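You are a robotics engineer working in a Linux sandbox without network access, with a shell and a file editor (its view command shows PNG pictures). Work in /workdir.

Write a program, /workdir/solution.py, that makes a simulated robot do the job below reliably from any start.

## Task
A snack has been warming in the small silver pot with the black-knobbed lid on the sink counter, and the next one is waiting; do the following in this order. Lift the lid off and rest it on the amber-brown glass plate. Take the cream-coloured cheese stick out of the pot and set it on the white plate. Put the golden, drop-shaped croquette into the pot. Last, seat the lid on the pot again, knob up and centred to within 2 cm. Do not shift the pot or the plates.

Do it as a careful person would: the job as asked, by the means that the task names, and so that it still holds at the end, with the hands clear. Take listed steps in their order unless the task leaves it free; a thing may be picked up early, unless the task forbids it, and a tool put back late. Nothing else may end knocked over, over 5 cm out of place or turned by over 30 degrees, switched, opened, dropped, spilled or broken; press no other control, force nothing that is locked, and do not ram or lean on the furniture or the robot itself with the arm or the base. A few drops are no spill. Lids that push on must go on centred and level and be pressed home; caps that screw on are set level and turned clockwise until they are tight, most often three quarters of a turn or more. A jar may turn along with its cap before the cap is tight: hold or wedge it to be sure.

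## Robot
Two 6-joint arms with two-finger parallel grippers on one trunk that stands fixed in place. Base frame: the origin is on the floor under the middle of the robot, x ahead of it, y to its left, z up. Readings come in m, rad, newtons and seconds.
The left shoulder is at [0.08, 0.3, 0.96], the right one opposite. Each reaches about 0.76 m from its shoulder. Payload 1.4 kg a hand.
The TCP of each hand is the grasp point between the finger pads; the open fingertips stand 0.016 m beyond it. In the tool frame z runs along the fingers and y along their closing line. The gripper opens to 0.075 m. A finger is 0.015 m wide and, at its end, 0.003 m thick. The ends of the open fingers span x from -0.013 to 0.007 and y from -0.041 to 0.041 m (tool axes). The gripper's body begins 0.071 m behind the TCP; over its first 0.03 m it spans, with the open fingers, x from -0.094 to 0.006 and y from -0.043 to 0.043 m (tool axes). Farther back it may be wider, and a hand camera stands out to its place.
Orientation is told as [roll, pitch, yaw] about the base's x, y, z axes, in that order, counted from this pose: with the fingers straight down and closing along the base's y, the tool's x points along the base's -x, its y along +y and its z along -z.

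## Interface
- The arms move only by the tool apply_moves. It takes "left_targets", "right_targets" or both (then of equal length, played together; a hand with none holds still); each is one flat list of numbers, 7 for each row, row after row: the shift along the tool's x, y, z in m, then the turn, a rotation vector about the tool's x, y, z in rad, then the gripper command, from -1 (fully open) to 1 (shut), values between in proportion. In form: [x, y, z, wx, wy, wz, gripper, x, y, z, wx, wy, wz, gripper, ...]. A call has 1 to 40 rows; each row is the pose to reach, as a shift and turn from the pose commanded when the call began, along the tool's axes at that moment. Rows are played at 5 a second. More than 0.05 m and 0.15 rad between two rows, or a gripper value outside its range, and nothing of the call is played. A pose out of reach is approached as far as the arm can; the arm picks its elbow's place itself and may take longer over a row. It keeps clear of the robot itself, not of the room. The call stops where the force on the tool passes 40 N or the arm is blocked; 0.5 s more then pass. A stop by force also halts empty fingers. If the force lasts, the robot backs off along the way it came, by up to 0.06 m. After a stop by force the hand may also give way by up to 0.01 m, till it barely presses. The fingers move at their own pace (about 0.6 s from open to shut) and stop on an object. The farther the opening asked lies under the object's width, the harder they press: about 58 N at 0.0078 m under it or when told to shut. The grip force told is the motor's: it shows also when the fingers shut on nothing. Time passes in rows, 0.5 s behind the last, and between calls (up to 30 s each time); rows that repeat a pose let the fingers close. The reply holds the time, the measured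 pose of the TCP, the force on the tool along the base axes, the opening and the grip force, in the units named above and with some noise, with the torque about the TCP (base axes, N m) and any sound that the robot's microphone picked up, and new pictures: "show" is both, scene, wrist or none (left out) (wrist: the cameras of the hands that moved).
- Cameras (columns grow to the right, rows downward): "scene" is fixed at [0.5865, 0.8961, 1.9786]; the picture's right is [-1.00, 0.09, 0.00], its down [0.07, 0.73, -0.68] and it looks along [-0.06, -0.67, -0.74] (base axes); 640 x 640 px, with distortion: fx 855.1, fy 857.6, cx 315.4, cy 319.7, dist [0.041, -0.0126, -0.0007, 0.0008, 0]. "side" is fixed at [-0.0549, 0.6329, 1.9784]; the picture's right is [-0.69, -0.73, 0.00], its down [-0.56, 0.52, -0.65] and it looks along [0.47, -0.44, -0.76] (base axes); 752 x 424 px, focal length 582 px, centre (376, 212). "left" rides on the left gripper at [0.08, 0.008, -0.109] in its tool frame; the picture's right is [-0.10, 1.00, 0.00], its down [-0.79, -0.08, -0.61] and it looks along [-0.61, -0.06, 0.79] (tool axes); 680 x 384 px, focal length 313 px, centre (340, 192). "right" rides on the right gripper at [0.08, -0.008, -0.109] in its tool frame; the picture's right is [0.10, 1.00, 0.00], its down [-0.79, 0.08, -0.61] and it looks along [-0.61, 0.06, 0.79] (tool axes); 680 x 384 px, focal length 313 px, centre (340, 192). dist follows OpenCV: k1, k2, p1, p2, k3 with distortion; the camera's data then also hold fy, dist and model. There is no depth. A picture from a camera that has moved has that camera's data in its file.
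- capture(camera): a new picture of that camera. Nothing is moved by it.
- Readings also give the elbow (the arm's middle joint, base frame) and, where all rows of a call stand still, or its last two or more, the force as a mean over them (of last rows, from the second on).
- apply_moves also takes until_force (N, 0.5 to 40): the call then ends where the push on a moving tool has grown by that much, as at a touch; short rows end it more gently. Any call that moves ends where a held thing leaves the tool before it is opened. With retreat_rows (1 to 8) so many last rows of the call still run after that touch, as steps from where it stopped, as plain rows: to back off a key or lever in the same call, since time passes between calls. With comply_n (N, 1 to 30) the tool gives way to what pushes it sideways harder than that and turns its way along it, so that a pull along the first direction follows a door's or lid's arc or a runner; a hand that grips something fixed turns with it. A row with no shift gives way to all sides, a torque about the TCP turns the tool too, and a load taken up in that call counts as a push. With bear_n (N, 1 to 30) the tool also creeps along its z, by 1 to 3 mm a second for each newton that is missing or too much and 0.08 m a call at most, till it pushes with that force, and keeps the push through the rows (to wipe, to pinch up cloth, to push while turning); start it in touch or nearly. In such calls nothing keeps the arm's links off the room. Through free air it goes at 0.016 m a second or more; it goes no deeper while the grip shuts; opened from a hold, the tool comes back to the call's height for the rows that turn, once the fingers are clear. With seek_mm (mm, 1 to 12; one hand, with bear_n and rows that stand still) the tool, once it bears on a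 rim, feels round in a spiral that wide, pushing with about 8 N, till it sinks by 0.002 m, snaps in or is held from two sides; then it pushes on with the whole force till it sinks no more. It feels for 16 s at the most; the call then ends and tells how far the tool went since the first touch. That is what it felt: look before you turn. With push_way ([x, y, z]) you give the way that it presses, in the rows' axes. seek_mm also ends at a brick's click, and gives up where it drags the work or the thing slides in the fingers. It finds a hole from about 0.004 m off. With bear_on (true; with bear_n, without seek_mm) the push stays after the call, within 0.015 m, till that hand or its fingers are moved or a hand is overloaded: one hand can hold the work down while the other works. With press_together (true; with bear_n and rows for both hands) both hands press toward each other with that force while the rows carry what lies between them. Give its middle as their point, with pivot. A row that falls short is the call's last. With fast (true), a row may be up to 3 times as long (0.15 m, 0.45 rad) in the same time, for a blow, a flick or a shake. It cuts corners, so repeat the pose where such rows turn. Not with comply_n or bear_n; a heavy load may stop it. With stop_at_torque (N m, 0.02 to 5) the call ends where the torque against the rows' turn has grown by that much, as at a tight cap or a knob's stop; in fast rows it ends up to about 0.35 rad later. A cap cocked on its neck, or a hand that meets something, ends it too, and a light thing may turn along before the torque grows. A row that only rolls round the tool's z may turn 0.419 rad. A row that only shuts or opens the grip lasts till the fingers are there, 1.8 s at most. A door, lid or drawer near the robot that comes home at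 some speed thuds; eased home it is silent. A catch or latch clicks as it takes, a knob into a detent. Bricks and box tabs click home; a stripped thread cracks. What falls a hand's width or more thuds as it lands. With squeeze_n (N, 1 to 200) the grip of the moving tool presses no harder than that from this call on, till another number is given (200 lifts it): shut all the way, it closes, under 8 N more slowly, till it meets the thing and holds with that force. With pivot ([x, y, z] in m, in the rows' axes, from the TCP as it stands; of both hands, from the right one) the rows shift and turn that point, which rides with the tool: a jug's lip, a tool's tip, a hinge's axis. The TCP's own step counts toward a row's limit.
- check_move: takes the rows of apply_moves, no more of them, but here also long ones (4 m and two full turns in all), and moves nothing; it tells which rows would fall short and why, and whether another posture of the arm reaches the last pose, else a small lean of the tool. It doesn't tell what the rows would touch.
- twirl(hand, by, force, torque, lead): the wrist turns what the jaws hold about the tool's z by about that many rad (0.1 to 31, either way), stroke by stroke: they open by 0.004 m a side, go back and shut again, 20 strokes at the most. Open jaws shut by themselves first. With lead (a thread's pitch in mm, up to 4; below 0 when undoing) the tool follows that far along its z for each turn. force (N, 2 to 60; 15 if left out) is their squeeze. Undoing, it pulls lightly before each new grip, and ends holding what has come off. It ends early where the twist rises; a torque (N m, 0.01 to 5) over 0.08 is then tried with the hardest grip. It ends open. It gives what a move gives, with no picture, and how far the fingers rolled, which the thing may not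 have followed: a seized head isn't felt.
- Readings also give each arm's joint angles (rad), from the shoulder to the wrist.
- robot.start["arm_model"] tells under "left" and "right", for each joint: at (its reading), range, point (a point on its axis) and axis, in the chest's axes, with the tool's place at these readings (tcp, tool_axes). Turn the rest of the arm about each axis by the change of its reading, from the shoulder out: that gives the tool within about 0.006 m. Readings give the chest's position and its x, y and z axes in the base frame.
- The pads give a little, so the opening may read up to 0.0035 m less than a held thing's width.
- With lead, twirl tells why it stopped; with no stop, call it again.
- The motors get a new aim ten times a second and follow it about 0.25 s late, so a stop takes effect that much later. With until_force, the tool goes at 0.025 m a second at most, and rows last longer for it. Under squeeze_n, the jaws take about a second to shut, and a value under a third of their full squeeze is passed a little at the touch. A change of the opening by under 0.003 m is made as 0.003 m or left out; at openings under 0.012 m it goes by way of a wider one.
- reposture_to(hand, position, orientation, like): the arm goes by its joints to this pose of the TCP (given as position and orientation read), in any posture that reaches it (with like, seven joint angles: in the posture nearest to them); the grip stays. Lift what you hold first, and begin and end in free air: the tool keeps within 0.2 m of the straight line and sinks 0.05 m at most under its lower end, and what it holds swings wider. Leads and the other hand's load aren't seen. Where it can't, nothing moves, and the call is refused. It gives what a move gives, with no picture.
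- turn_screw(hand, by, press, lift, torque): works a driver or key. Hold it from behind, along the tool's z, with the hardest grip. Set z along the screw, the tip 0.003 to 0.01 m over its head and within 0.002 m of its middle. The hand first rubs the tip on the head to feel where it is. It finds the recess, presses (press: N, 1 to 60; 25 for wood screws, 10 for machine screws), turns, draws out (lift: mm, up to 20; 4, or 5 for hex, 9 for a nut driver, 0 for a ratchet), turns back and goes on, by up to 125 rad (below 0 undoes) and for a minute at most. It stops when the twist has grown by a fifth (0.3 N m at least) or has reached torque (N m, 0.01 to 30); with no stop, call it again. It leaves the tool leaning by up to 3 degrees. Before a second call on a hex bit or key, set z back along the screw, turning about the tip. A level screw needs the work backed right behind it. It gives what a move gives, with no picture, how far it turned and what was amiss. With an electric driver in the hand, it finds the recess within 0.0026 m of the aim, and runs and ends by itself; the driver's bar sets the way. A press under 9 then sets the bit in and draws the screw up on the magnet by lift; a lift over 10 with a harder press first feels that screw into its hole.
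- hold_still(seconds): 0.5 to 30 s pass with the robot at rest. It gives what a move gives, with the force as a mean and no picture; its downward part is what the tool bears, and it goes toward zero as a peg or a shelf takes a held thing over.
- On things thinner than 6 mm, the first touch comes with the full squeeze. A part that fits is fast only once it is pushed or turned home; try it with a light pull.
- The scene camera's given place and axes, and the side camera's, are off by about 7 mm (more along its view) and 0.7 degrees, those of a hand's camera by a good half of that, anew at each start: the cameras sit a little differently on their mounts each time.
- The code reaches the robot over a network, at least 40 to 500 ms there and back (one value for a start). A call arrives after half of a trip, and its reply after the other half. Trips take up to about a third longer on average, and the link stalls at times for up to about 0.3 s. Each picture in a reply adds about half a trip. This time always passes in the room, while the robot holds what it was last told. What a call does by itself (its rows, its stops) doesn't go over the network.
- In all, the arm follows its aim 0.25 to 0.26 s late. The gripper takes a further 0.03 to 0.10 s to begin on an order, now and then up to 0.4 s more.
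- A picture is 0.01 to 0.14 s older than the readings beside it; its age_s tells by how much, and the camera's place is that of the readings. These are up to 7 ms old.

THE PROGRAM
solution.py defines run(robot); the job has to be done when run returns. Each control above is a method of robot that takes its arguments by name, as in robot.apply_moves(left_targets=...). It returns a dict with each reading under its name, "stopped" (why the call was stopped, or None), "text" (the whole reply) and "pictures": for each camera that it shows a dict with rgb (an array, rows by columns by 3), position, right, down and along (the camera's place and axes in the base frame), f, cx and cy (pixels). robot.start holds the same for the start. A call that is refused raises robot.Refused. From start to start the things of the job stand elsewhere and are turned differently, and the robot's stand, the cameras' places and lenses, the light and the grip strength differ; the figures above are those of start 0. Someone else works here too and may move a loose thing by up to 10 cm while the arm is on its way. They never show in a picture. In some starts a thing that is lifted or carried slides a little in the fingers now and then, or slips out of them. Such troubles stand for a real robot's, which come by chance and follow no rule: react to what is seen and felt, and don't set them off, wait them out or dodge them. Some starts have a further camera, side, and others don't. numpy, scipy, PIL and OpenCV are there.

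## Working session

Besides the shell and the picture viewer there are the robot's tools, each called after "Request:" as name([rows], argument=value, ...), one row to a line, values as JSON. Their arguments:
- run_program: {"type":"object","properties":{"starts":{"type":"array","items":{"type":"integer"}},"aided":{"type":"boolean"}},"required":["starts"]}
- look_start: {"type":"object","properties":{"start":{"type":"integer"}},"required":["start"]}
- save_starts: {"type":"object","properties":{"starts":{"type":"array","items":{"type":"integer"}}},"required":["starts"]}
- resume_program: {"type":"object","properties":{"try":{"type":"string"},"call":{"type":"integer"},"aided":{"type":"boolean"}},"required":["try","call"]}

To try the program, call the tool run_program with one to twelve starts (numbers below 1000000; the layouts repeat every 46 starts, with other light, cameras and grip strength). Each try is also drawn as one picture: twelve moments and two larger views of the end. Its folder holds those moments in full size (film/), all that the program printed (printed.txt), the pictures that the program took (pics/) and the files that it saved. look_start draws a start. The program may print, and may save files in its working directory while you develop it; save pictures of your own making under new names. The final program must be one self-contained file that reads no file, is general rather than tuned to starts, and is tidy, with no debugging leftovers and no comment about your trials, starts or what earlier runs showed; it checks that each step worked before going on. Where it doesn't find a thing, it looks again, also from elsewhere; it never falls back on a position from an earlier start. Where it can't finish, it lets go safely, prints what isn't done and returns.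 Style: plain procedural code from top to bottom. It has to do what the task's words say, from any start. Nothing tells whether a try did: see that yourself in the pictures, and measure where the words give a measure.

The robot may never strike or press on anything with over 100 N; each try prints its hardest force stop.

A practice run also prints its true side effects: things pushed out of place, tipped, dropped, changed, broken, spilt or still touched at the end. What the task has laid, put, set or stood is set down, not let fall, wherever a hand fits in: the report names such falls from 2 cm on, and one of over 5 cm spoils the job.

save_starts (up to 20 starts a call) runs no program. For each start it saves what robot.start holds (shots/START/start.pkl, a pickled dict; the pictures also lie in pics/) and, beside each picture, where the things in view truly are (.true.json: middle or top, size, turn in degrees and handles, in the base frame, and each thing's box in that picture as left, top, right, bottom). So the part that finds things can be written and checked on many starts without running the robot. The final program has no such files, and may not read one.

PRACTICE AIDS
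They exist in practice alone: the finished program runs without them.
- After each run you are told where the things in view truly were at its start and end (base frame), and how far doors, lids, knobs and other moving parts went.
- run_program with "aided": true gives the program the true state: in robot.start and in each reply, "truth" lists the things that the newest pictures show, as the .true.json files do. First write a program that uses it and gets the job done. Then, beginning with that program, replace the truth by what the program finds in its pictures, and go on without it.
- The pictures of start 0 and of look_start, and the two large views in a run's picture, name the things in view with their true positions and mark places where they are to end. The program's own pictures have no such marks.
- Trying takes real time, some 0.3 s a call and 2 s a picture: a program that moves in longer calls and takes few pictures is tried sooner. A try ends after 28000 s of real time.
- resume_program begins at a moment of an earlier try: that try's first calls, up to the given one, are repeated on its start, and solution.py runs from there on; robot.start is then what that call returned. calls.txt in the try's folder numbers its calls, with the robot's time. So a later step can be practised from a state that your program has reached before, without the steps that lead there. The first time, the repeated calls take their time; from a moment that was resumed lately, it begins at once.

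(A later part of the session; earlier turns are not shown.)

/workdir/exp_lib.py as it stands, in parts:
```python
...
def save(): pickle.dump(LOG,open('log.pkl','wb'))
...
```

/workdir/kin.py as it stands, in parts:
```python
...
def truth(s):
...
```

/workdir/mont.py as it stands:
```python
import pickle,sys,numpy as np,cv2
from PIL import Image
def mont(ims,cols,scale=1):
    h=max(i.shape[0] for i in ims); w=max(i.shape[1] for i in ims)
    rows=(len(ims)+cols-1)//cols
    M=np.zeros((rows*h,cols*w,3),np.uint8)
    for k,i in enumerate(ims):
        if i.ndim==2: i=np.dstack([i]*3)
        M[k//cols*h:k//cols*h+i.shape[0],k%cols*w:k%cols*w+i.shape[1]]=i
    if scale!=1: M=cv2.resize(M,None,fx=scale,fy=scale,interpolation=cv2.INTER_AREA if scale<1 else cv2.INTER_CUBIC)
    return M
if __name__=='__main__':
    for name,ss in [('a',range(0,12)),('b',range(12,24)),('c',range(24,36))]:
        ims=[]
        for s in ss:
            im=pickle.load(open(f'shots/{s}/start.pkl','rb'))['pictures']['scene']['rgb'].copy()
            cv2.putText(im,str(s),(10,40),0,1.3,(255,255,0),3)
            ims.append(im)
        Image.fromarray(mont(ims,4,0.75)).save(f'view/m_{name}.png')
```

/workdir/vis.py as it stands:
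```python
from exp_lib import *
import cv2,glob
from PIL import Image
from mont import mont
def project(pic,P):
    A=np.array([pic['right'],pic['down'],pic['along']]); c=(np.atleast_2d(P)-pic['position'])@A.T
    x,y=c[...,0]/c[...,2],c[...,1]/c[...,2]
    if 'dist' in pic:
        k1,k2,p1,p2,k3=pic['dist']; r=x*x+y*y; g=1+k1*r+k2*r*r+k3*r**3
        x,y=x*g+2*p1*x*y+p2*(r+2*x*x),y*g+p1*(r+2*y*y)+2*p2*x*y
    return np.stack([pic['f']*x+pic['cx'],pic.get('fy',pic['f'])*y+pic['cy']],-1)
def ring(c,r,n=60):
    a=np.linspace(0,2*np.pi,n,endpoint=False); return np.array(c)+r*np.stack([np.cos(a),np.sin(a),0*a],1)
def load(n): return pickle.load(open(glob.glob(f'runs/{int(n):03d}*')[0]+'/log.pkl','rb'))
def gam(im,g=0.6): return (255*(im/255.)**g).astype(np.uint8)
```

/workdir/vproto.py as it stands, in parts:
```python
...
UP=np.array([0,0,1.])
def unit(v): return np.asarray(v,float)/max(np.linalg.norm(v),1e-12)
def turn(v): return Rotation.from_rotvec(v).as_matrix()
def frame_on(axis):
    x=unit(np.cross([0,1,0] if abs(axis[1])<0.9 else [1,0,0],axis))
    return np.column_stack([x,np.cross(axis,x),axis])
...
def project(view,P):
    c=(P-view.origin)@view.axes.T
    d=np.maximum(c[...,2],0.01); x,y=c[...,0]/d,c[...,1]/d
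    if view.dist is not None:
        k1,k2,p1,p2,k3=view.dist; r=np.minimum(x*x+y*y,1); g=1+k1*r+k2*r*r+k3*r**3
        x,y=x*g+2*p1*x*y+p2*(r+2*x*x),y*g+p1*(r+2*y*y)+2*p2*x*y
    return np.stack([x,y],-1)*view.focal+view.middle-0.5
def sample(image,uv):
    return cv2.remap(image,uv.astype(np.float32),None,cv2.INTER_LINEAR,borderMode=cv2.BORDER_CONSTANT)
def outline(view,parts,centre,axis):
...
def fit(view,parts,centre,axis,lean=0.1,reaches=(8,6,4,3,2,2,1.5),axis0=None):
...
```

Request:
run_program(starts=[1,4,8,10,13,24], aided=true)

```text
start 1: the program ran to its end; ended at 56 s after 34 calls; force stops 0; side effects: none; picture: runs/005_start1/film.png
truly, at the start (base frame, m): small pot lid middle [0.582, -0.037, 1.022], turned -89.0 degrees; side plate middle [0.542, -0.275, 0.932], turned 177.0 degrees; curd cheese stick middle [0.581, -0.013, 0.961], turned -89.0 degrees; side plate middle [0.695, 0.309, 0.934], turned -57.0 degrees; chicken croquette middle [0.489, 0.148, 0.948], turned 137.0 degrees; small pot middle [0.581, -0.033, 0.958], turned 1.0 degrees; steel beaker middle [0.624, -0.208, 0.604], turned -89.0 degrees
truly, at the end (base frame, m): small pot lid middle [0.582, -0.037, 1.022], turned -89.0 degrees; side plate middle [0.542, -0.275, 0.932], turned 177.0 degrees; curd cheese stick middle [0.581, -0.013, 0.961], turned -89.0 degrees; side plate middle [0.695, 0.309, 0.934], turned -57.0 degrees; chicken croquette middle [0.489, 0.148, 0.948], turned 137.0 degrees; small pot middle [0.581, -0.033, 0.958], turned 1.0 degrees
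7 right cmd [ 0.26 -0.3   1.1 ] err mm [2.3 0.8 2.4] deg [-0.2 -0.6 -0.4] F [2.2, 0.5, 2.9] gap 0.075 0.1 stretch 0.386 None
pot          t=30.5 left cmd [0.4095 0.0766 1.135 ] err mm [0.1 2.7 0. ] deg [-0.4 -0.5 -0.5] F [-4.9, 3.5, -6.7] gap 0.075 0.0 stretch 0.504 None
pot          t=31.9 left cmd [0.4491 0.0165 1.0854] err mm [-0.   2.2  3.4] deg [ 0.1 -0.1 -0.2] F [1.6, 0.2, 1.0] gap 0.075 0.0 stretch 0.499 None
pot          t=33.9 left cmd [0.4807 0.0659 1.0854] err mm [-0.5 -1.1  1.3] deg [ 0.  -0.1 -0.1] F [4.8, -4.2, 5.1] gap 0.075 0.0 stretch 0.499 None
pot          t=35.4 left cmd [0.461  0.0437 1.0829] err mm [ 1.3 -0.4 -4. ] deg [0.5 0.7 0.1] F [10.0, -4.1, 6.0] gap 0.075 0.0 stretch 0.486 None
pot          t=36.6 left cmd [0.5069 0.0143 1.0605] err mm [-3.7  2.6  2. ] deg [-0.1  0.3  0. ] F [-9.0, 6.8, -7.1] gap 0.075 0.0 stretch 0.500 None
pot          t=37.8 left cmd [ 0.5316 -0.0015  1.0576] err mm [-1.9  2.   0.8] deg [-0.1  0.1 -0.1] F [6.1, -4.1, 3.7] gap 0.075 0.1 stretch 0.504 None
pot          t=39.3 left cmd [0.4637 0.042  1.0878] err mm [ 2.9 -1.1 -4.2] deg [0.  0.2 0. ] F [-0.3, 0.6, -1.7] gap 0.075 0.1 stretch 0.500 None
white        t=42.1 left cmd [0.5184 0.3065 1.0766] err mm [-0.3 -0.9  3.5] deg [ 0.1 -0.2  0.2] F [-9.2, -0.7, -6.6] gap 0.075 0.0 stretch 0.505 None
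white        t=43.8 left cmd [0.608  0.3078 1.0201] err mm [-0.1 -1.6  6.4] deg [ 0.  -0.2  0.2] F [1.0, 0.0, 1.7] gap 0.075 0.1 stretch 0.503 None
white        t=45.1 left cmd [0.6474 0.3083 0.998 ] err mm [ 2.4 -0.2  3.6] deg [-0.1 -0.4  0.1] F [0.3, 0.3, 0.7] gap 0.075 0.0 stretch 0.491 None
white        t=46.8 left cmd [0.5707 0.3072 1.0518] err mm [ 1.8 -0.9 -6.6] deg [0.  0.3 0. ] F [10.8, -0.1, 4.3] gap 0.075 0.0 stretch 0.504 None
croq         t=49.3 left cmd [0.3755 0.1882 1.0913] err mm [ 3.1 -1.5 -0.2] deg [-0.  -0.2 -0.2] F [6.8, -2.0, 4.6] gap 0.075 0.0 stretch 0.468 None
croq         t=50.9 left cmd [0.4144 0.1744 1.0414] err mm [ 0.5 -0.5 -0.2] deg [-0.1  0.5 -0.1] F [6.1, -1.2, 4.4] gap 0.075 0.1 stretch 0.407 None
croq         t=52.1 left cmd [0.453  0.1608 1.0127] err mm [-4.9  1.2 -2.8] deg [-0.   0.7 -0.1] F [-4.3, 2.1, -2.5] gap 0.075 0.1 stretch 0.415 None
croq         t=53.8 left cmd [0.3755 0.1882 1.0913] err mm [-0.9  1.7 -0.8] deg [ 0.  -0.3  0.1] F [-3.4, 1.5, -3.0] gap 0.075 0.0 stretch 0.468 None
park         t=56.0 left cmd [0.26 0.3  1.1 ] err mm [ 2.2 -1.5  2.3] deg [-0.1 -0.5  0.1] F [2.2, -2.3, 4.5] gap 0.075 0.1 stretch 0.386 None

start 4: the program ran to its end; ended at 63 s after 34 calls; force stops 0; side effects: none; picture: runs/005_start4/film.png
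truly, at the start (base frame, m): small pot lid middle [0.554, -0.012, 1.022], turned -86.0 degrees; side plate middle [0.542, -0.273, 0.932], turned 122.0 degrees; curd cheese stick middle [0.552, 0.011, 0.961], turned -86.0 degrees; side plate middle [0.653, 0.26, 0.934], turned 100.0 degrees; chicken croquette middle [0.443, 0.172, 0.948], turned 117.0 degrees; small pot middle [0.553, -0.009, 0.958], turned 4.0 degrees; steel beaker middle [0.606, -0.181, 0.604], turned -86.0 degrees
truly, at the end (base frame, m): small pot lid middle [0.554, -0.012, 1.022], turned -86.0 degrees; side plate middle [0.542, -0.273, 0.932], turned 122.0 degrees; curd cheese stick middle [0.552, 0.011, 0.961], turned -86.0 degrees; side plate middle [0.653, 0.26, 0.934], turned 100.0 degrees; chicken croquette middle [0.443, 0.172, 0.948], turned 117.0 degrees; small pot middle [0.553, -0.009, 0.958], turned 4.0 degrees
right cmd [ 0.26 -0.3   1.1 ] err mm [ 4.2  1.5 -1.8] deg [ 0.  -0.5  0. ] F [2.5, -0.4, 3.7] gap 0.075 0.1 stretch 0.386 None
pot          t=34.2 left cmd [0.3827 0.0978 1.1385] err mm [1.2 2.6 0.2] deg [-0.3 -0.3 -0.5] F [-6.5, 4.1, -8.8] gap 0.075 0.0 stretch 0.491 None
pot          t=35.9 left cmd [0.427  0.0371 1.095 ] err mm [-2.4  2.2  1.7] deg [0.2 0.1 0.3] F [-6.7, 6.5, -6.8] gap 0.075 0.1 stretch 0.500 None
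pot          t=38.0 left cmd [0.4566 0.0844 1.095 ] err mm [-1.6  0.7 -1.1] deg [-0.1 -0.2 -0.2] F [-3.8, 0.5, -4.3] gap 0.075 0.1 stretch 0.500 None
pot          t=39.6 left cmd [0.4323 0.0666 1.0829] err mm [ 0.8  1.7 -2.9] deg [0.5 0.5 0.2] F [7.2, -2.0, 4.7] gap 0.075 0.0 stretch 0.461 None
pot          t=41.5 left cmd [0.4836 0.0345 1.068 ] err mm [-0.3  2.   3.7] deg [ 0.1 -0.6 -0.1] F [3.3, -2.8, 3.5] gap 0.075 0.1 stretch 0.502 None
pot          t=42.8 left cmd [0.5082 0.0191 1.0624] err mm [-3.6  3.1  0.5] deg [ 0.   0.3 -0.1] F [-9.3, 6.5, -7.1] gap 0.075 0.1 stretch 0.504 None
pot          t=44.8 left cmd [0.4408 0.0613 1.0973] err mm [ 1.7  0.5 -3.5] deg [0.1 0.3 0. ] F [-6.5, 3.0, -7.2] gap 0.075 0.0 stretch 0.502 None
white        t=47.6 left cmd [0.4844 0.2714 1.0857] err mm [-3.5 -0.8  2.3] deg [-0.3 -0.4  0. ] F [-10.8, 0.1, -8.2] gap 0.075 0.1 stretch 0.499 None
white        t=49.5 left cmd [0.574  0.2653 1.0274] err mm [-2.8 -0.5  5.1] deg [-0.1 -0.3  0. ] F [-5.8, -0.4, -3.1] gap 0.075 0.1 stretch 0.501 None
white        t=51.2 left cmd [0.6055 0.2632 0.998 ] err mm [ 0.  -0.7 -3.6] deg [-0.1  0.6 -0.1] F [1.9, -1.0, 1.3] gap 0.075 0.0 stretch 0.455 None
white        t=53.1 left cmd [0.5375 0.2678 1.0601] err mm [ 1.4 -0.2  4.8] deg [-0.1 -0.9  0. ] F [0.9, -0.4, 1.5] gap 0.075 0.1 stretch 0.501 None
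croq         t=55.8 left cmd [0.3312 0.2094 1.0934] err mm [ 2.7 -0.6 -0.1] deg [ 0.1 -0.1 -0.1] F [4.1, -0.4, 3.3] gap 0.075 0.0 stretch 0.445 None
croq         t=57.6 left cmd [0.3679 0.1971 1.0414] err mm [1.4 0.6 1.4] deg [ 0.2  0.4 -0.1] F [1.8, 0.6, 2.7] gap 0.075 0.1 stretch 0.376 None
croq         t=59.2 left cmd [0.4067 0.1841 1.0127] err mm [-1.4  1.3 -1.7] deg [ 0.2  0.9 -0.2] F [-4.0, 1.2, -3.2] gap 0.075 0.0 stretch 0.379 None
croq         t=61.0 left cmd [0.3312 0.2094 1.0934] err mm [ 0.4  1.5 -1. ] deg [ 0.1 -0.   0. ] F [-5.5, 1.7, -7.1] gap 0.075 0.2 stretch 0.445 None
park         t=63.1 left cmd [0.26 0.3  1.1 ] err mm [ 2.2 -1.7  1. ] deg [-0.3  0.2 -0.1] F [0.8, -2.0, 0.7] gap 0.075 0.1 stretch 0.386 None

start 8: the program ran to its end; ended at 51 s after 34 calls; force stops 0; side effects: none; picture: runs/005_start8/film.png
truly, at the start (base frame, m): small pot lid middle [0.543, -0.04, 1.022], turned -89.0 degrees; side plate middle [0.511, -0.23, 0.932], turned -10.0 degrees; curd cheese stick middle [0.542, -0.016, 0.961], turned -89.0 degrees; side plate middle [0.641, 0.171, 0.934], turned 11.0 degrees; chicken croquette middle [0.485, 0.078, 0.948], turned 8.0 degrees; small pot middle [0.543, -0.037, 0.958], turned 1.0 degrees; steel beaker middle [0.586, -0.211, 0.604], turned -89.0 degrees; enamel pot middle [0.586, -0.216, 0.56], turned -84.0 degrees
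truly, at the end (base frame, m): small pot lid middle [0.543, -0.04, 1.022], turned -89.0 degrees; side plate middle [0.511, -0.23, 0.932], turned -10.0 degrees; curd cheese stick middle [0.542, -0.016, 0.961], turned -89.0 degrees; side plate middle [0.641, 0.171, 0.934], turned 11.0 degrees; chicken croquette middle [0.485, 0.078, 0.948], turned 8.0 degrees; small pot middle [0.543, -0.037, 0.958], turned 1.0 degrees
25.5 right cmd [ 0.26 -0.3   1.1 ] err mm [2.6 0.5 0.4] deg [ 0.  -0.6 -0.1] F [2.2, 1.9, 3.2] gap 0.075 0.0 stretch 0.386 None
pot          t=28.0 left cmd [0.3781 0.078  1.1385] err mm [0.2 0.6 1.2] deg [-0.2 -0.4 -0.4] F [-5.1, 4.9, -6.7] gap 0.075 0.1 stretch 0.495 None
pot          t=29.3 left cmd [0.4178 0.0159 1.0926] err mm [-3.2  3.1  0.9] deg [0.3 0.5 0. ] F [-6.6, 6.0, -6.0] gap 0.075 0.0 stretch 0.499 None
pot          t=31.2 left cmd [0.4501 0.0623 1.0926] err mm [-1.3 -1.   3.4] deg [-0.3 -0.4 -0. ] F [3.9, -1.2, 4.5] gap 0.075 0.0 stretch 0.499 None
pot          t=32.5 left cmd [0.4262 0.0445 1.0829] err mm [ 0.7  0.4 -3.4] deg [ 0.3  0.4 -0. ] F [3.9, -2.2, 3.1] gap 0.075 0.1 stretch 0.466 None
pot          t=33.9 left cmd [0.4748 0.0106 1.0665] err mm [-0.9  0.1  3.1] deg [-0.  -0.8 -0. ] F [-6.4, 5.6, -5.8] gap 0.075 0.0 stretch 0.501 None
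pot          t=34.8 left cmd [ 0.4987 -0.0061  1.0615] err mm [-2.2  0.7  2.2] deg [-0.  -0.1 -0. ] F [-9.4, 7.1, -6.8] gap 0.075 0.1 stretch 0.504 None
pot          t=36.3 left cmd [0.4329 0.0398 1.095 ] err mm [ 1.4 -0.1 -3.2] deg [-0.   0.1 -0. ] F [-7.0, 4.6, -6.7] gap 0.075 0.1 stretch 0.500 None
white        t=38.2 left cmd [0.4761 0.2076 1.0857] err mm [-0.8 -0.5  2.8] deg [ 0.2 -0.8  0.1] F [-8.8, 1.1, -6.0] gap 0.075 0.0 stretch 0.500 None
white        t=39.8 left cmd [0.5637 0.1882 1.0274] err mm [-0.6 -1.3  0. ] deg [ 0.1 -0.   0.2] F [9.2, -1.7, 4.8] gap 0.075 0.0 stretch 0.501 None
white        t=41.2 left cmd [0.5945 0.1813 0.998 ] err mm [ 0.2 -1.4 -5.9] deg [0.2 0.9 0.1] F [7.6, -0.4, 2.6] gap 0.075 0.0 stretch 0.456 None
white        t=42.8 left cmd [0.5279 0.1961 1.0601] err mm [-0.5 -0.5  2.2] deg [ 0.2 -0.5  0.1] F [-11.5, 1.6, -7.6] gap 0.075 0.1 stretch 0.501 None
croq         t=44.9 left cmd [0.3761 0.1349 1.0892] err mm [ 3.3 -0.5 -2.9] deg [ 0. -0.  0.] F [0.2, 0.4, -0.6] gap 0.075 0.1 stretch 0.477 None
croq         t=46.2 left cmd [0.4148 0.1147 1.0414] err mm [ 1.4 -0.4 -2.1] deg [0.  0.5 0. ] F [4.9, -2.3, 3.3] gap 0.075 0.0 stretch 0.423 None
croq         t=47.4 left cmd [0.4511 0.0957 1.0127] err mm [-3.6  2.  -0.6] deg [0.  0.5 0. ] F [-5.6, 2.5, -3.4] gap 0.075 0.1 stretch 0.433 None
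croq         t=48.9 left cmd [0.3761 0.1349 1.0892] err mm [ 1.  -0.4 -4. ] deg [-0.   0.2 -0. ] F [-5.9, 3.6, -8.6] gap 0.075 0.0 stretch 0.477 None
park         t=51.2 left cmd [0.26 0.3  1.1 ] err mm [ 3.1 -0.8  1.3] deg [ 0.1 -0.5  0.2] F [1.3, 1.3, 1.7] gap 0.075 0.0 stretch 0.386 None

start 10: the program ran to its end; ended at 61 s after 34 calls; force stops 0; side effects: none; picture: runs/005_start10/film.png
truly, at the start (base frame, m): small pot lid middle [0.498, -0.119, 1.022], turned -87.0 degrees; side plate middle [0.466, -0.338, 0.932], turned -88.0 degrees; curd cheese stick middle [0.496, -0.095, 0.961], turned -87.0 degrees; side plate middle [0.619, 0.225, 0.934], turned 153.0 degrees; chicken croquette middle [0.405, 0.215, 0.948], turned -134.0 degrees; small pot middle [0.497, -0.115, 0.958], turned 3.0 degrees
truly, at the end (base frame, m): small pot lid middle [0.498, -0.119, 1.022], turned -87.0 degrees; side plate middle [0.466, -0.338, 0.932], turned -88.0 degrees; curd cheese stick middle [0.496, -0.095, 0.961], turned -87.0 degrees; side plate middle [0.619, 0.225, 0.934], turned 153.0 degrees; chicken croquette middle [0.405, 0.215, 0.948], turned -134.0 degrees; small pot middle [0.497, -0.115, 0.958], turned 3.0 degrees
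8 -1.9  1.8] deg [ 0.2 -0.5  0.5] F [1.6, -0.1, 1.7] gap 0.0749 0.1 stretch 0.386 None
pot          t=33.5 left cmd [0.3512 0.0234 1.1385] err mm [0.9 2.3 1.3] deg [-0.5 -0.6 -0.5] F [-5.9, 5.8, -8.9] gap 0.0749 0.1 stretch 0.503 None
pot          t=35.2 left cmd [ 0.3797 -0.0431  1.0902] err mm [-1.7  2.5  1.5] deg [-0.1  0.4  0.1] F [2.0, -0.4, 1.2] gap 0.0749 0.0 stretch 0.502 None
pot          t=37.2 left cmd [ 0.4191 -0.0016  1.0902] err mm [-0.2 -2.2  3.1] deg [-0.4 -0.7 -0.1] F [-4.7, 3.5, -3.3] gap 0.0749 0.0 stretch 0.502 None
pot          t=38.8 left cmd [ 0.3937 -0.0169  1.0829] err mm [ 1.5  0.6 -3.4] deg [0.1 0.7 0.4] F [4.4, -3.3, 4.3] gap 0.0749 0.1 stretch 0.475 None
pot          t=40.4 left cmd [ 0.435  -0.0561  1.0636] err mm [-0.7  1.4  4.1] deg [ 0.1 -0.7  0.2] F [-5.4, 6.4, -5.8] gap 0.0749 0.0 stretch 0.500 None
pot          t=41.6 left cmd [ 0.4561 -0.0762  1.0596] err mm [-3.5  2.6  2.3] deg [-0.   0.2  0.2] F [-7.6, 8.6, -5.9] gap 0.0749 0.1 stretch 0.503 None
pot          t=43.2 left cmd [ 0.3984 -0.0214  1.0926] err mm [ 1.6 -2.5 -5.3] deg [0.2 0.4 0.1] F [4.4, -3.4, 2.8] gap 0.0749 0.2 stretch 0.502 None
white        t=46.2 left cmd [0.4569 0.2467 1.0915] err mm [-0.8 -0.5 -0.1] deg [ 0.  -0.5 -0.2] F [-4.7, -0.3, -4.4] gap 0.0749 0.1 stretch 0.494 None
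white        t=48.0 left cmd [0.5405 0.2355 1.0274] err mm [-1.3 -0.5  8.8] deg [ 0.  -0.7 -0.1] F [-0.2, -0.5, 2.2] gap 0.0749 0.0 stretch 0.476 None
white        t=49.6 left cmd [0.5718 0.2313 0.998 ] err mm [ 1.1 -0.3 -3.3] deg [-0.1  0.8 -0. ] F [6.6, -1.2, 2.9] gap 0.0749 0.0 stretch 0.430 None
white        t=51.4 left cmd [0.5109 0.2395 1.066 ] err mm [-1.5 -0.3  0.6] deg [ 0.1 -0.5 -0.1] F [-7.5, 0.4, -5.5] gap 0.0749 0.1 stretch 0.499 None
croq         t=54.0 left cmd [0.2881 0.2438 1.0913] err mm [ 2.7 -1.6 -0. ] deg [-0.  -0.5 -0. ] F [3.9, -0.6, 4.1] gap 0.0749 0.0 stretch 0.416 None
croq         t=55.6 left cmd [0.3281 0.2339 1.0414] err mm [ 0.9 -0.6  1. ] deg [-0.3  0.2 -0. ] F [2.7, -1.4, 2.9] gap 0.0749 0.1 stretch 0.350 None
croq         t=57.0 left cmd [0.3679 0.2241 1.0127] err mm [-0.6  0.1  3.5] deg [-0.3 -0.4 -0. ] F [2.5, 0.1, 2.9] gap 0.0749 0.0 stretch 0.348 None
croq         t=58.8 left cmd [0.2881 0.2438 1.0913] err mm [ 0.6 -0.4 -2.1] deg [ 0.1 -0.2 -0.1] F [-2.0, -0.3, -2.7] gap 0.0749 0.1 stretch 0.416 None
park         t=60.6 left cmd [0.26 0.3  1.1 ] err mm [ 0.2  0.3 -0.3] deg [-0.5  0.6 -0.1] F [-0.3, -1.5, 0.8] gap 0.0749 0.1 stretch 0.386 None

start 13: the program ran to its end; ended at 47 s after 34 calls; force stops 0; side effects: none; picture: runs/005_start13/film.png
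truly, at the start (base frame, m): small pot lid middle [0.573, 0.041, 1.022], turned -89.0 degrees; side plate middle [0.561, -0.244, 0.932], turned 108.0 degrees; curd cheese stick middle [0.573, 0.064, 0.961], turned -89.0 degrees; side plate middle [0.673, 0.248, 0.934], turned -175.0 degrees; chicken croquette middle [0.483, 0.28, 0.948], turned -149.0 degrees; small pot middle [0.573, 0.044, 0.958], turned 1.0 degrees
truly, at the end (base frame, m): small pot lid middle [0.573, 0.041, 1.022], turned -89.0 degrees; side plate middle [0.561, -0.244, 0.932], turned 108.0 degrees; curd cheese stick middle [0.573, 0.064, 0.961], turned -89.0 degrees; side plate middle [0.673, 0.248, 0.934], turned -175.0 degrees; chicken croquette middle [0.483, 0.28, 0.948], turned -149.0 degrees; small pot middle [0.573, 0.044, 0.958], turned 1.0 degrees
 right cmd [ 0.26 -0.3   1.1 ] err mm [ 4.4 -0.7 -0.1] deg [ 0.2 -0.3  0. ] F [0.4, 1.5, 0.4] gap 0.075 0.1 stretch 0.386 None
pot          t=26.8 left cmd [0.3954 0.1326 1.142 ] err mm [-0.7  0.6  0.5] deg [-0.3 -0.5 -0.3] F [1.8, -0.1, 2.9] gap 0.075 0.1 stretch 0.494 None
pot          t=28.1 left cmd [0.4448 0.0772 1.0973] err mm [-0.9  1.   1.3] deg [ 0.3 -0.3  0.2] F [5.2, -2.2, 5.0] gap 0.075 0.0 stretch 0.501 None
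pot          t=29.6 left cmd [0.4694 0.1265 1.0973] err mm [-0.3 -0.1  2.7] deg [-0.4 -0.5  0.2] F [-5.8, 1.8, -3.9] gap 0.075 0.0 stretch 0.501 None
pot          t=30.9 left cmd [0.4456 0.1076 1.0829] err mm [-0.8  0.8 -3.1] deg [0.  0.6 0.1] F [5.6, -2.4, 3.9] gap 0.075 0.0 stretch 0.455 None
pot          t=32.1 left cmd [0.5009 0.08   1.0694] err mm [-0.2  1.4  2.6] deg [ 0.1 -0.6  0.1] F [-9.1, 4.6, -6.7] gap 0.075 0.1 stretch 0.501 None
pot          t=33.0 left cmd [0.5267 0.0671 1.0634] err mm [-2.4  2.3  2.8] deg [-0.1 -0.1  0.1] F [2.3, -1.2, 2.4] gap 0.075 0.1 stretch 0.503 None
pot          t=34.1 left cmd [0.4561 0.1023 1.0996] err mm [ 3.1 -1.7 -3.3] deg [-0.  -0.4  0.3] F [3.9, -2.1, 2.6] gap 0.075 0.0 stretch 0.503 None
white        t=36.0 left cmd [0.4995 0.2627 1.0797] err mm [-2.1  0.1  2.7] deg [-0.  -0.6  0.3] F [1.8, 0.1, 1.9] gap 0.075 0.0 stretch 0.498 None
white        t=37.5 left cmd [0.5893 0.2551 1.0231] err mm [-1.   1.1  2. ] deg [-0.  -0.3  0.1] F [9.3, -1.3, 4.7] gap 0.075 0.1 stretch 0.499 None
white        t=38.6 left cmd [0.6256 0.252  0.998 ] err mm [-0.8  1.2 -6.6] deg [-0.1  0.9  0.1] F [12.5, -1.8, 2.8] gap 0.075 0.0 stretch 0.473 None
white        t=40.0 left cmd [0.5533 0.2582 1.056 ] err mm [0.  0.4 5.9] deg [ 0.1 -1.2  0.1] F [0.6, 0.8, 0.6] gap 0.075 0.1 stretch 0.502 None
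croq         t=42.2 left cmd [0.3627 0.2857 1.0913] err mm [ 1.9 -0.7 -1.5] deg [0.  0.1 0.1] F [-1.9, -0.2, -2.4] gap 0.075 0.0 stretch 0.450 None
croq         t=43.4 left cmd [0.4039 0.2837 1.0414] err mm [ 0.8 -0.3 -1.6] deg [-0.1  0.4  0.1] F [0.1, 1.0, 0.7] gap 0.075 0.0 stretch 0.387 None
croq         t=44.5 left cmd [0.4448 0.2818 1.0127] err mm [-1.7 -0.2 -1.1] deg [-0.1  0.4  0.1] F [-2.0, -0.8, 0.0] gap 0.075 0.0 stretch 0.392 None
croq         t=45.9 left cmd [0.3627 0.2857 1.0913] err mm [-0.9 -0.6 -5.1] deg [-0.1  0.2  0.1] F [-5.1, 0.7, -6.3] gap 0.075 0.1 stretch 0.450 None
park         t=47.2 left cmd [0.26 0.3  1.1 ] err mm [-0.9 -0.9 -1.9] deg [-0.1  0.6  0. ] F [0.4, -1.2, 3.0] gap 0.075 0.1 stretch 0.386 None

start 24: the program ran to its end; ended at 49 s after 34 calls; force stops 0; side effects: none; picture: runs/005_start24/film.png
truly, at the start (base frame, m): small pot lid middle [0.494, -0.026, 1.022], turned -88.0 degrees; side plate middle [0.481, -0.343, 0.932], turned -87.0 degrees; curd cheese stick middle [0.493, -0.003, 0.961], turned -88.0 degrees; side plate middle [0.651, 0.22, 0.934], turned -166.0 degrees; chicken croquette middle [0.405, 0.224, 0.948], turned -169.0 degrees; small pot middle [0.494, -0.023, 0.958], turned 2.0 degrees; steel beaker middle [0.538, -0.197, 0.604], turned -88.0 degrees; enamel pot middle [0.538, -0.202, 0.56], turned -83.0 degrees; drinking glass middle [0.709, -0.224, 0.97], turned -88.0 degrees; drinking glass middle [0.712, -0.34, 0.97], turned -88.0 degrees; glass tray middle [0.73, -0.282, 0.93], turned -88.0 degrees
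truly, at the end (base frame, m): small pot lid middle [0.494, -0.026, 1.022], turned -88.0 degrees; side plate middle [0.481, -0.343, 0.932], turned -87.0 degrees; curd cheese stick middle [0.493, -0.003, 0.961], turned -88.0 degrees; side plate middle [0.651, 0.22, 0.934], turned -166.0 degrees; chicken croquette middle [0.405, 0.224, 0.948], turned -169.0 degrees; small pot middle [0.494, -0.023, 0.958], turned 2.0 degrees
 right cmd [ 0.26 -0.3   1.1 ] err mm [ 1.5 -1.3  0. ] deg [ 0.2 -0.2  0.2] F [2.2, -3.5, 2.1] gap 0.075 0.0 stretch 0.386 None
pot          t=27.3 left cmd [0.3369 0.0939 1.1454] err mm [-0.1  1.6  0.9] deg [-0.7 -0.7 -0.7] F [-3.4, 2.9, -5.9] gap 0.075 0.1 stretch 0.485 None
pot          t=28.6 left cmd [0.3787 0.0299 1.1041] err mm [-1.   0.3  2.8] deg [ 0.2 -0.6 -0.1] F [-6.5, 6.7, -8.5] gap 0.075 0.0 stretch 0.499 None
pot          t=30.2 left cmd [0.4102 0.0723 1.1041] err mm [-1.2 -0.1  1.1] deg [-0.4 -0.3 -0.1] F [0.3, -2.0, 0.7] gap 0.075 0.0 stretch 0.499 None
pot          t=31.6 left cmd [0.3798 0.062  1.0829] err mm [ 1.2  0.3 -2. ] deg [0.3 0.7 0.2] F [2.0, 0.6, 1.8] gap 0.075 0.1 stretch 0.434 None
pot          t=32.8 left cmd [0.4337 0.0219 1.0748] err mm [-0.1  0.8  4.7] deg [ 0.2 -1.   0.2] F [-7.6, 6.0, -5.9] gap 0.075 0.0 stretch 0.501 None
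pot          t=33.7 left cmd [0.4564 0.005  1.0668] err mm [-1.3  1.   3.6] deg [ 0.1 -0.3 -0. ] F [0.6, 1.4, 1.1] gap 0.075 0.0 stretch 0.501 None
pot          t=34.9 left cmd [0.3937 0.0516 1.1063] err mm [ 3.4 -3.  -4.9] deg [0.1 0.1 0.1] F [6.1, -3.7, 6.6] gap 0.075 0.0 stretch 0.501 None
white        t=37.2 left cmd [0.4836 0.2427 1.0857] err mm [-0.1 -0.6  2.3] deg [ 0.  -0.6  0.3] F [-4.4, 0.5, -4.1] gap 0.075 0.0 stretch 0.500 None
white        t=38.6 left cmd [0.5725 0.2306 1.0274] err mm [-2.7  1.   4.3] deg [ 0.   0.1 -0. ] F [-5.6, 0.2, -2.7] gap 0.075 0.0 stretch 0.502 None
white        t=39.9 left cmd [0.6038 0.2264 0.998 ] err mm [-0.3  0.2 -4.9] deg [0.2 0.9 0.1] F [0.1, -0.3, 0.1] gap 0.075 0.1 stretch 0.457 None
white        t=41.5 left cmd [0.5362 0.2355 1.0601] err mm [ 0.5 -0.6  2. ] deg [ 0.1 -0.6  0. ] F [-11.0, 2.3, -7.4] gap 0.075 0.0 stretch 0.502 None
croq         t=44.0 left cmd [0.2874 0.2499 1.0913] err mm [ 2.8 -1.1 -0.5] deg [ 0.  -0.4  0.1] F [-0.2, 0.6, -1.0] gap 0.075 0.0 stretch 0.415 None
croq         t=45.2 left cmd [0.3277 0.241  1.0414] err mm [-0.1 -0.6  0.6] deg [0.2 0.5 0. ] F [3.7, -0.3, 4.3] gap 0.075 0.2 stretch 0.349 None
croq         t=46.3 left cmd [0.3677 0.2322 1.0127] err mm [-1.2 -0.   3.2] deg [ 0.1 -0.2 -0.1] F [0.0, 0.5, 1.9] gap 0.075 0.0 stretch 0.347 None
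croq         t=47.7 left cmd [0.2874 0.2499 1.0913] err mm [-0.3 -1.3 -0.2] deg [ 0.  -0.   0.1] F [-3.7, 1.8, -5.3] gap 0.075 0.0 stretch 0.415 None
park         t=49.2 left cmd [0.26 0.3  1.1 ] err mm [-0.6 -1.4 -0.5] deg [-0.   0.2  0.2] F [1.1, -1.5, 3.1] gap 0.075 0.0 stretch 0.386 None
```

```bash
cd /workdir
cat >> vproto.py <<'E'
COLOURS={'black':((-9,-.2,-.2),(-.45,.2,.25)),'silver':((-.9,-.2,-.15),(9,.22,.3)),'white':((-.2,-.1,-.05),(9,.22,.32)),
 'amber':((-9,.25,.22),(.3,.9,1.)),'gold':((-.8,.1,.5),(9,.5,1.1))}
def colour_share(view,name,uv):
    low,high=np.array(COLOURS[name]); v=sample(view.image,uv)
    out=np.maximum(np.maximum(low-v,v-high),0)/[.25,.07,.07]
    free=sample(view.free,uv)
    return (np.exp(-(out**2).sum(-1))*free).sum(-1)/np.maximum(free.sum(-1),.4*uv.shape[-2])
def flow_fields(view,cues,blur):
    gx=cv2.Sobel(view.image,cv2.CV_32F,1,0)/8; gy=cv2.Sobel(view.image,cv2.CV_32F,0,1)/8
    F={}
    for cue in cues:
        if cue is None:
            w=np.float32([1,2,2]); t=cv2.GaussianBlur(np.dstack([(gx*gx-gy*gy)@w,2*(gx*gy)@w,(gx*gx+gy*gy)@w]),(0,0),.8)
            t=cv2.GaussianBlur(t/(t[...,2:]+.03**2)*view.free[...,None],(0,0),blur); F[cue]=t[...,:2]/(t[...,2:]+.35/blur)
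        else:
            g=cv2.GaussianBlur(np.dstack([gx@np.float32(cue),gy@np.float32(cue)])*view.free[...,None],(0,0),blur)
            F[cue]=-g/np.sqrt((g*g).sum(2,keepdims=True)+(.1/blur)**2)
    return F
def match(view,fields,parts,outs,place):
    """place(P)->(M,n,2)"""
    edge,count,tint=0,0,1
    for p,(P,N,C) in zip(parts,outs):
        if not len(P): continue
        uv=place(P); d=N if p.cue else np.column_stack([N[:,0]**2-N[:,1]**2,2*N[:,0]*N[:,1]])
        edge=edge+(sample(fields[p.cue],uv)*d).sum((1,2)); count=count+.7*sample(view.free,uv).sum(1)+.3*len(P)
        if getattr(p,'colour',None):
            mid=uv.mean(1,keepdims=True); k=uv[:,::3]
            tint=tint*colour_share(view,p.colour,mid+(k-mid)*np.resize([.75,.45],k.shape[1])[:,None])
    return edge/count*tint
def ray(view,uv):
    x=(np.asarray(uv,float)+.5-view.middle)/view.focal
    d=np.concatenate([x,np.ones(x.shape[:-1]+(1,))],-1)@view.axes
    return d/np.linalg.norm(d,axis=-1,keepdims=True)
def find(view,parts,near,axes=(UP,),spread=(.03,.02),lean=.1,keep=4):
    near=np.array(near,float); size=max(np.abs(p.cloud[:,:2]).max() for p in parts); dist=np.linalg.norm(near-view.origin)
    step=np.clip(size/dist*view.focal[0]/20,1.5,5); fields=flow_fields(view,{p.cue for p in parts},step)
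    cell=16*step; h,w=view.free.shape
    shifts=(np.mgrid[-8:8,-8:8].reshape(2,-1).T+.5)*step
    pix=np.mgrid[0:w+cell/2:cell,-cell:h+cell/2:cell].reshape(2,-1).T
    rs=dist*1.06**np.arange(-16,17)
    A=(view.origin+rs[:,None,None]*ray(view,pix)).reshape(-1,3); rr=np.linalg.norm(A-view.origin,axis=1)
    inside=lambda X,slack:(np.hypot(*(X-near)[:,:2].T)<spread[0]+slack)&(abs(X[:,2]-near[2])<spread[1]+slack)
    cands=[]
    for a in A[inside(A,rr*cell*.7/view.focal[0])]:
        depth=(a-view.origin)@view.axes[2]; X=a+(shifts/view.focal*depth)@view.axes[:2]; okk=inside(X,.02*depth)
        if not okk.any(): continue
        for axis in axes:
            outs=[outline(view,[p],a,axis) for p in parts]
            s=match(view,fields,parts,outs,lambda P:project(view,a+P)+shifts[okk,None]); k=np.argmax(s)
            cands.append((s[k],X[okk][k],axis))
    cands.sort(key=lambda c:-c[0]); rng=np.random.default_rng(0); res=[]; tried=[]
    for s0,c,axis0 in cands:
        if len(res)>=keep: break
        if sum(np.linalg.norm(project(view,c)-t)<4*step for t in tried)>1: continue
        tried.append(project(view,c))
        axis=axis0; B=frame_on(unit(c-view.origin)); F=frame_on(axis0)[:,:2]; c0=c
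        sd=np.array([.12*size,.12*size,.06*np.linalg.norm(c-view.origin),lean,lean]); mean=np.zeros(5); cov=np.eye(5)
        for it in range(6):
            outs=[outline(view,[p],c,axis) for p in parts]
            x=rng.multivariate_normal(mean,cov,300); d=(x-mean)*sd
            s=match(view,fields,parts,outs,lambda P:project(view,(c+d[:,:3]@B.T)[:,None]+P+np.cross((d[:,3:]@F.T)[:,None],P)))
            s=s*np.exp(-.02*(x[:,3:]**2).sum(1))
            best=x[np.argsort(-s)[:20]]; mean=best[:8].mean(0); cov=np.cov(best.T)+.1*cov
            c=c0+B@(mean*sd)[:3]; axis=turn(F@(mean*sd)[3:])@axis0
        f=fit(view,parts,c,axis,lean,(step+1.5,3,2,1.5),axis0)
        tint=1
        for p in parts:
            if getattr(p,'colour',None):
                uv=project(view,f.centre+outline(view,[p],f.centre,f.axis)[0]); mid=uv.mean(0)
                tint*=colour_share(view,p.colour,(mid+(uv-mid)*np.resize([.8,.6,.35],len(uv))[:,None])[None])[0]
        f.edge=f.score; f.tint=tint; f.score*=tint; f.coarse=s.max(); res.append(f)
    res.sort(key=lambda f:-f.score)
    return res
def col(p,c): p.colour=c; return p
E
python3 - <<'E'
from vis import load,things,gam,Image,mont,meas,pickle,glob
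from vproto import *
from scipy.optimize import least_squares
# trace the finger silhouettes: per run, the brightest value seen at each pixel leaves the fingers dark
out=[]; data={}
for d in sorted(glob.glob('runs/005*'))+glob.glob('runs/004*'):
    L=pickle.load(open(d+'/log.pkl','rb'))
    for c in ['left','right']:
        A=np.array([cv2.GaussianBlur(e[1]['pictures'][c]['rgb'].max(2).astype(np.float32),(0,0),.6) for e in L[1:] if c in e[1].get('pictures',{})])
        M=A.mean(0); data[d,c]=M; out.append(np.clip(M*2,0,255).astype(np.uint8))
pickle.dump(data,open('fingers.pkl','wb'))
Image.fromarray(mont(out[:6],3,.8)).save('view/a.png')
E
```

```text
(no output)
```

View /workdir/view/a.png

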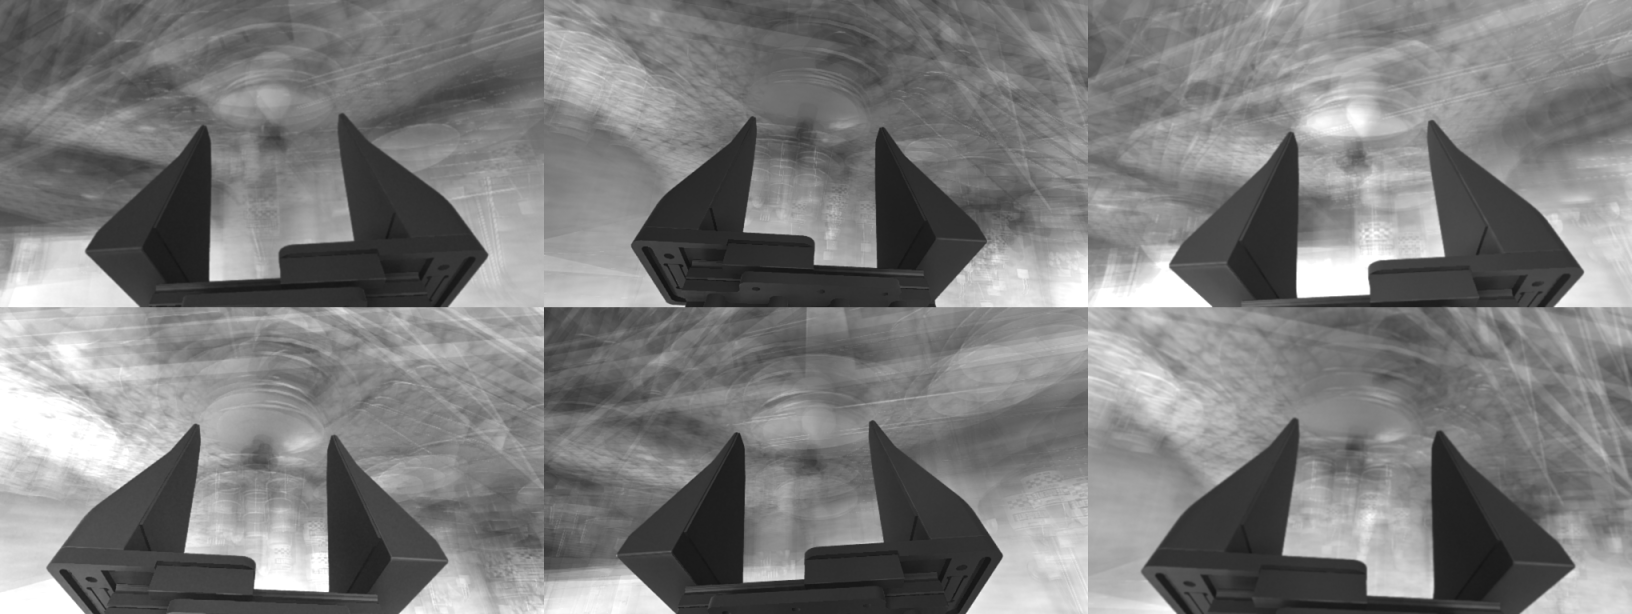

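```bash
cd /workdir; cat > fingerfit.py <<'E'
from vis import *
from vproto import turn,unit
from scipy.optimize import least_squares
data=pickle.load(open('fingers.pkl','rb'))
def cam(c):
    s=1 if c=='left' else -1
    al=unit([-.609,-.060*s,.791]); ri=np.array([-.0977*s,.9952,.001]); ri=unit(ri-al*(ri@al))
    return np.array([.08,.0077*s,-.11]),np.array([ri,np.cross(al,ri),al])
pts={}
for (d,c),M in data.items():
    M=cv2.resize(np.log(M+5),None,fx=4,fy=4,interpolation=cv2.INTER_CUBIC)
    k=np.ones((25,25),np.uint8); lo,hi=cv2.erode(M,k),cv2.dilate(M,k)
    t0=(np.median(M[:400])+np.median(M[1000:1100,700:900]))/2
    thr=np.where((lo<t0)&(hi>t0),np.log((np.exp(lo)+np.exp(hi))/2)*.5+(lo+hi)/4,t0)
    cs,_=cv2.findContours((M<thr).astype(np.uint8),cv2.RETR_EXTERNAL,cv2.CHAIN_APPROX_NONE)
    u=(max(cs,key=cv2.contourArea)[::8,0]+.5)/4-.5
    pts[d,c]=u[u[:,1]<u[:,1].min()+115]
ZO=np.array([-60,-50,-40,-30,-20,-10,0,10.]); XI=np.array([0,-6,-13,-25,-40,-70.])
def poly(x,sgn):
    yo,zt,zi=x[:8],x[8:10],x[10:16]
    P=[[6,y,z] for y,z in zip(yo,ZO)]+[[6,zt[0],zt[1]],[6,37.5,zt[1]]]+[[a,37.5,z] for a,z in zip(XI,zi)]
    return np.array(P)*[1,sgn,1]/1000
x0=np.array([64,60,57,53,49,45,43,41,40,16,16,15,10,0,-15,-45.])
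keys=list(pts)
def res(x):
    out=[]
    for i,k in enumerate(keys):
        m=x[32+6*i:38+6*i]; o,A=cam(k[1]); o=o+m[:3]/1000; A=A@turn(np.radians(m[3:])); s=1 if k[1]=='left' else -1
        D=[]
        for sg,xx in((s,x[:16]),(-s,x[16:32])):
            c=(poly(xx,sg)-o)@A.T; uv=c[:,:2]/c[:,2:]*312.8+[339.5,191.5]
            a,b=uv[:-1],np.diff(uv,axis=0); e=pts[k][:,None]-a; t=np.clip((e*b).sum(2)/(b*b).sum(1),0,1)
            D.append(np.linalg.norm(e-t[...,None]*b,axis=2)*np.sign(e[...,0]*b[:,1]-e[...,1]*b[:,0]))
        D=np.hstack(D); out+=[D[np.arange(len(D)),np.abs(D).argmin(1)]*.5,m[:3]/2.5,m[3:]/.25]
    return np.concatenate(out+[(x[:16]-x0)*.01,(x[16:32]-x0)*.01])
r=least_squares(res,np.concatenate([x0,x0,np.zeros(6*len(keys))]),loss='soft_l1',max_nfev=25)
np.set_printoptions(precision=1,suppress=True,linewidth=150)
print(r.x[:16]);print(r.x[16:32]); print(r.x[32:].reshape(-1,6), np.median(abs(r.fun))*2)
E
python3 fingerfit.py
```

```text
[ 59.9  60.8  57.5  53.1  49.   44.9  43.1  41.3  40.   16.9  17.7  17.1   9.7  -8.1 -36.5 -45. ]
[ 64.  259.3  58.6  53.9  49.7  45.5  43.6  41.9  40.5  16.8  16.3  14.4   6.   -9.5 -33.3 -45. ]
[[-3.3 -0.8  3.9  0.2 -0.  -0.1]
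 [ 3.1 -1.6 -3.2  0.   0.2  0. ]
 [-1.3 -0.7  7.4  0.1 -0.  -0.1]
 [-1.4  3.6  4.1  0.1 -0.  -0.1]
 [-2.5  4.9  0.8  0.7 -0.  -0. ]
 [-7.9 -2.1  6.4  0.1 -0.5 -0.8]
 [-2.   1.2 -0.8  0.4  0.2 -0.1]
 [ 0.4 -1.8 -1.7  0.5 -0.7 -0.1]
 [ 3.6 -0.2 -1.   0.4  0.  -0.2]
 [-1.9  1.9  1.9  0.3 -0.1 -0.1]
 [ 7.4 -0.1 -3.   0.2  0.1 -0.2]
 [-1.5  1.  -0.5  0.   0.1  0. ]
 [-0.2  1.3 -2.1  0.2  0.2 -0.2]
 [ 1.3 -0.7 -0.7  0.2  0.2 -0. ]] 0.18868276969354086
```

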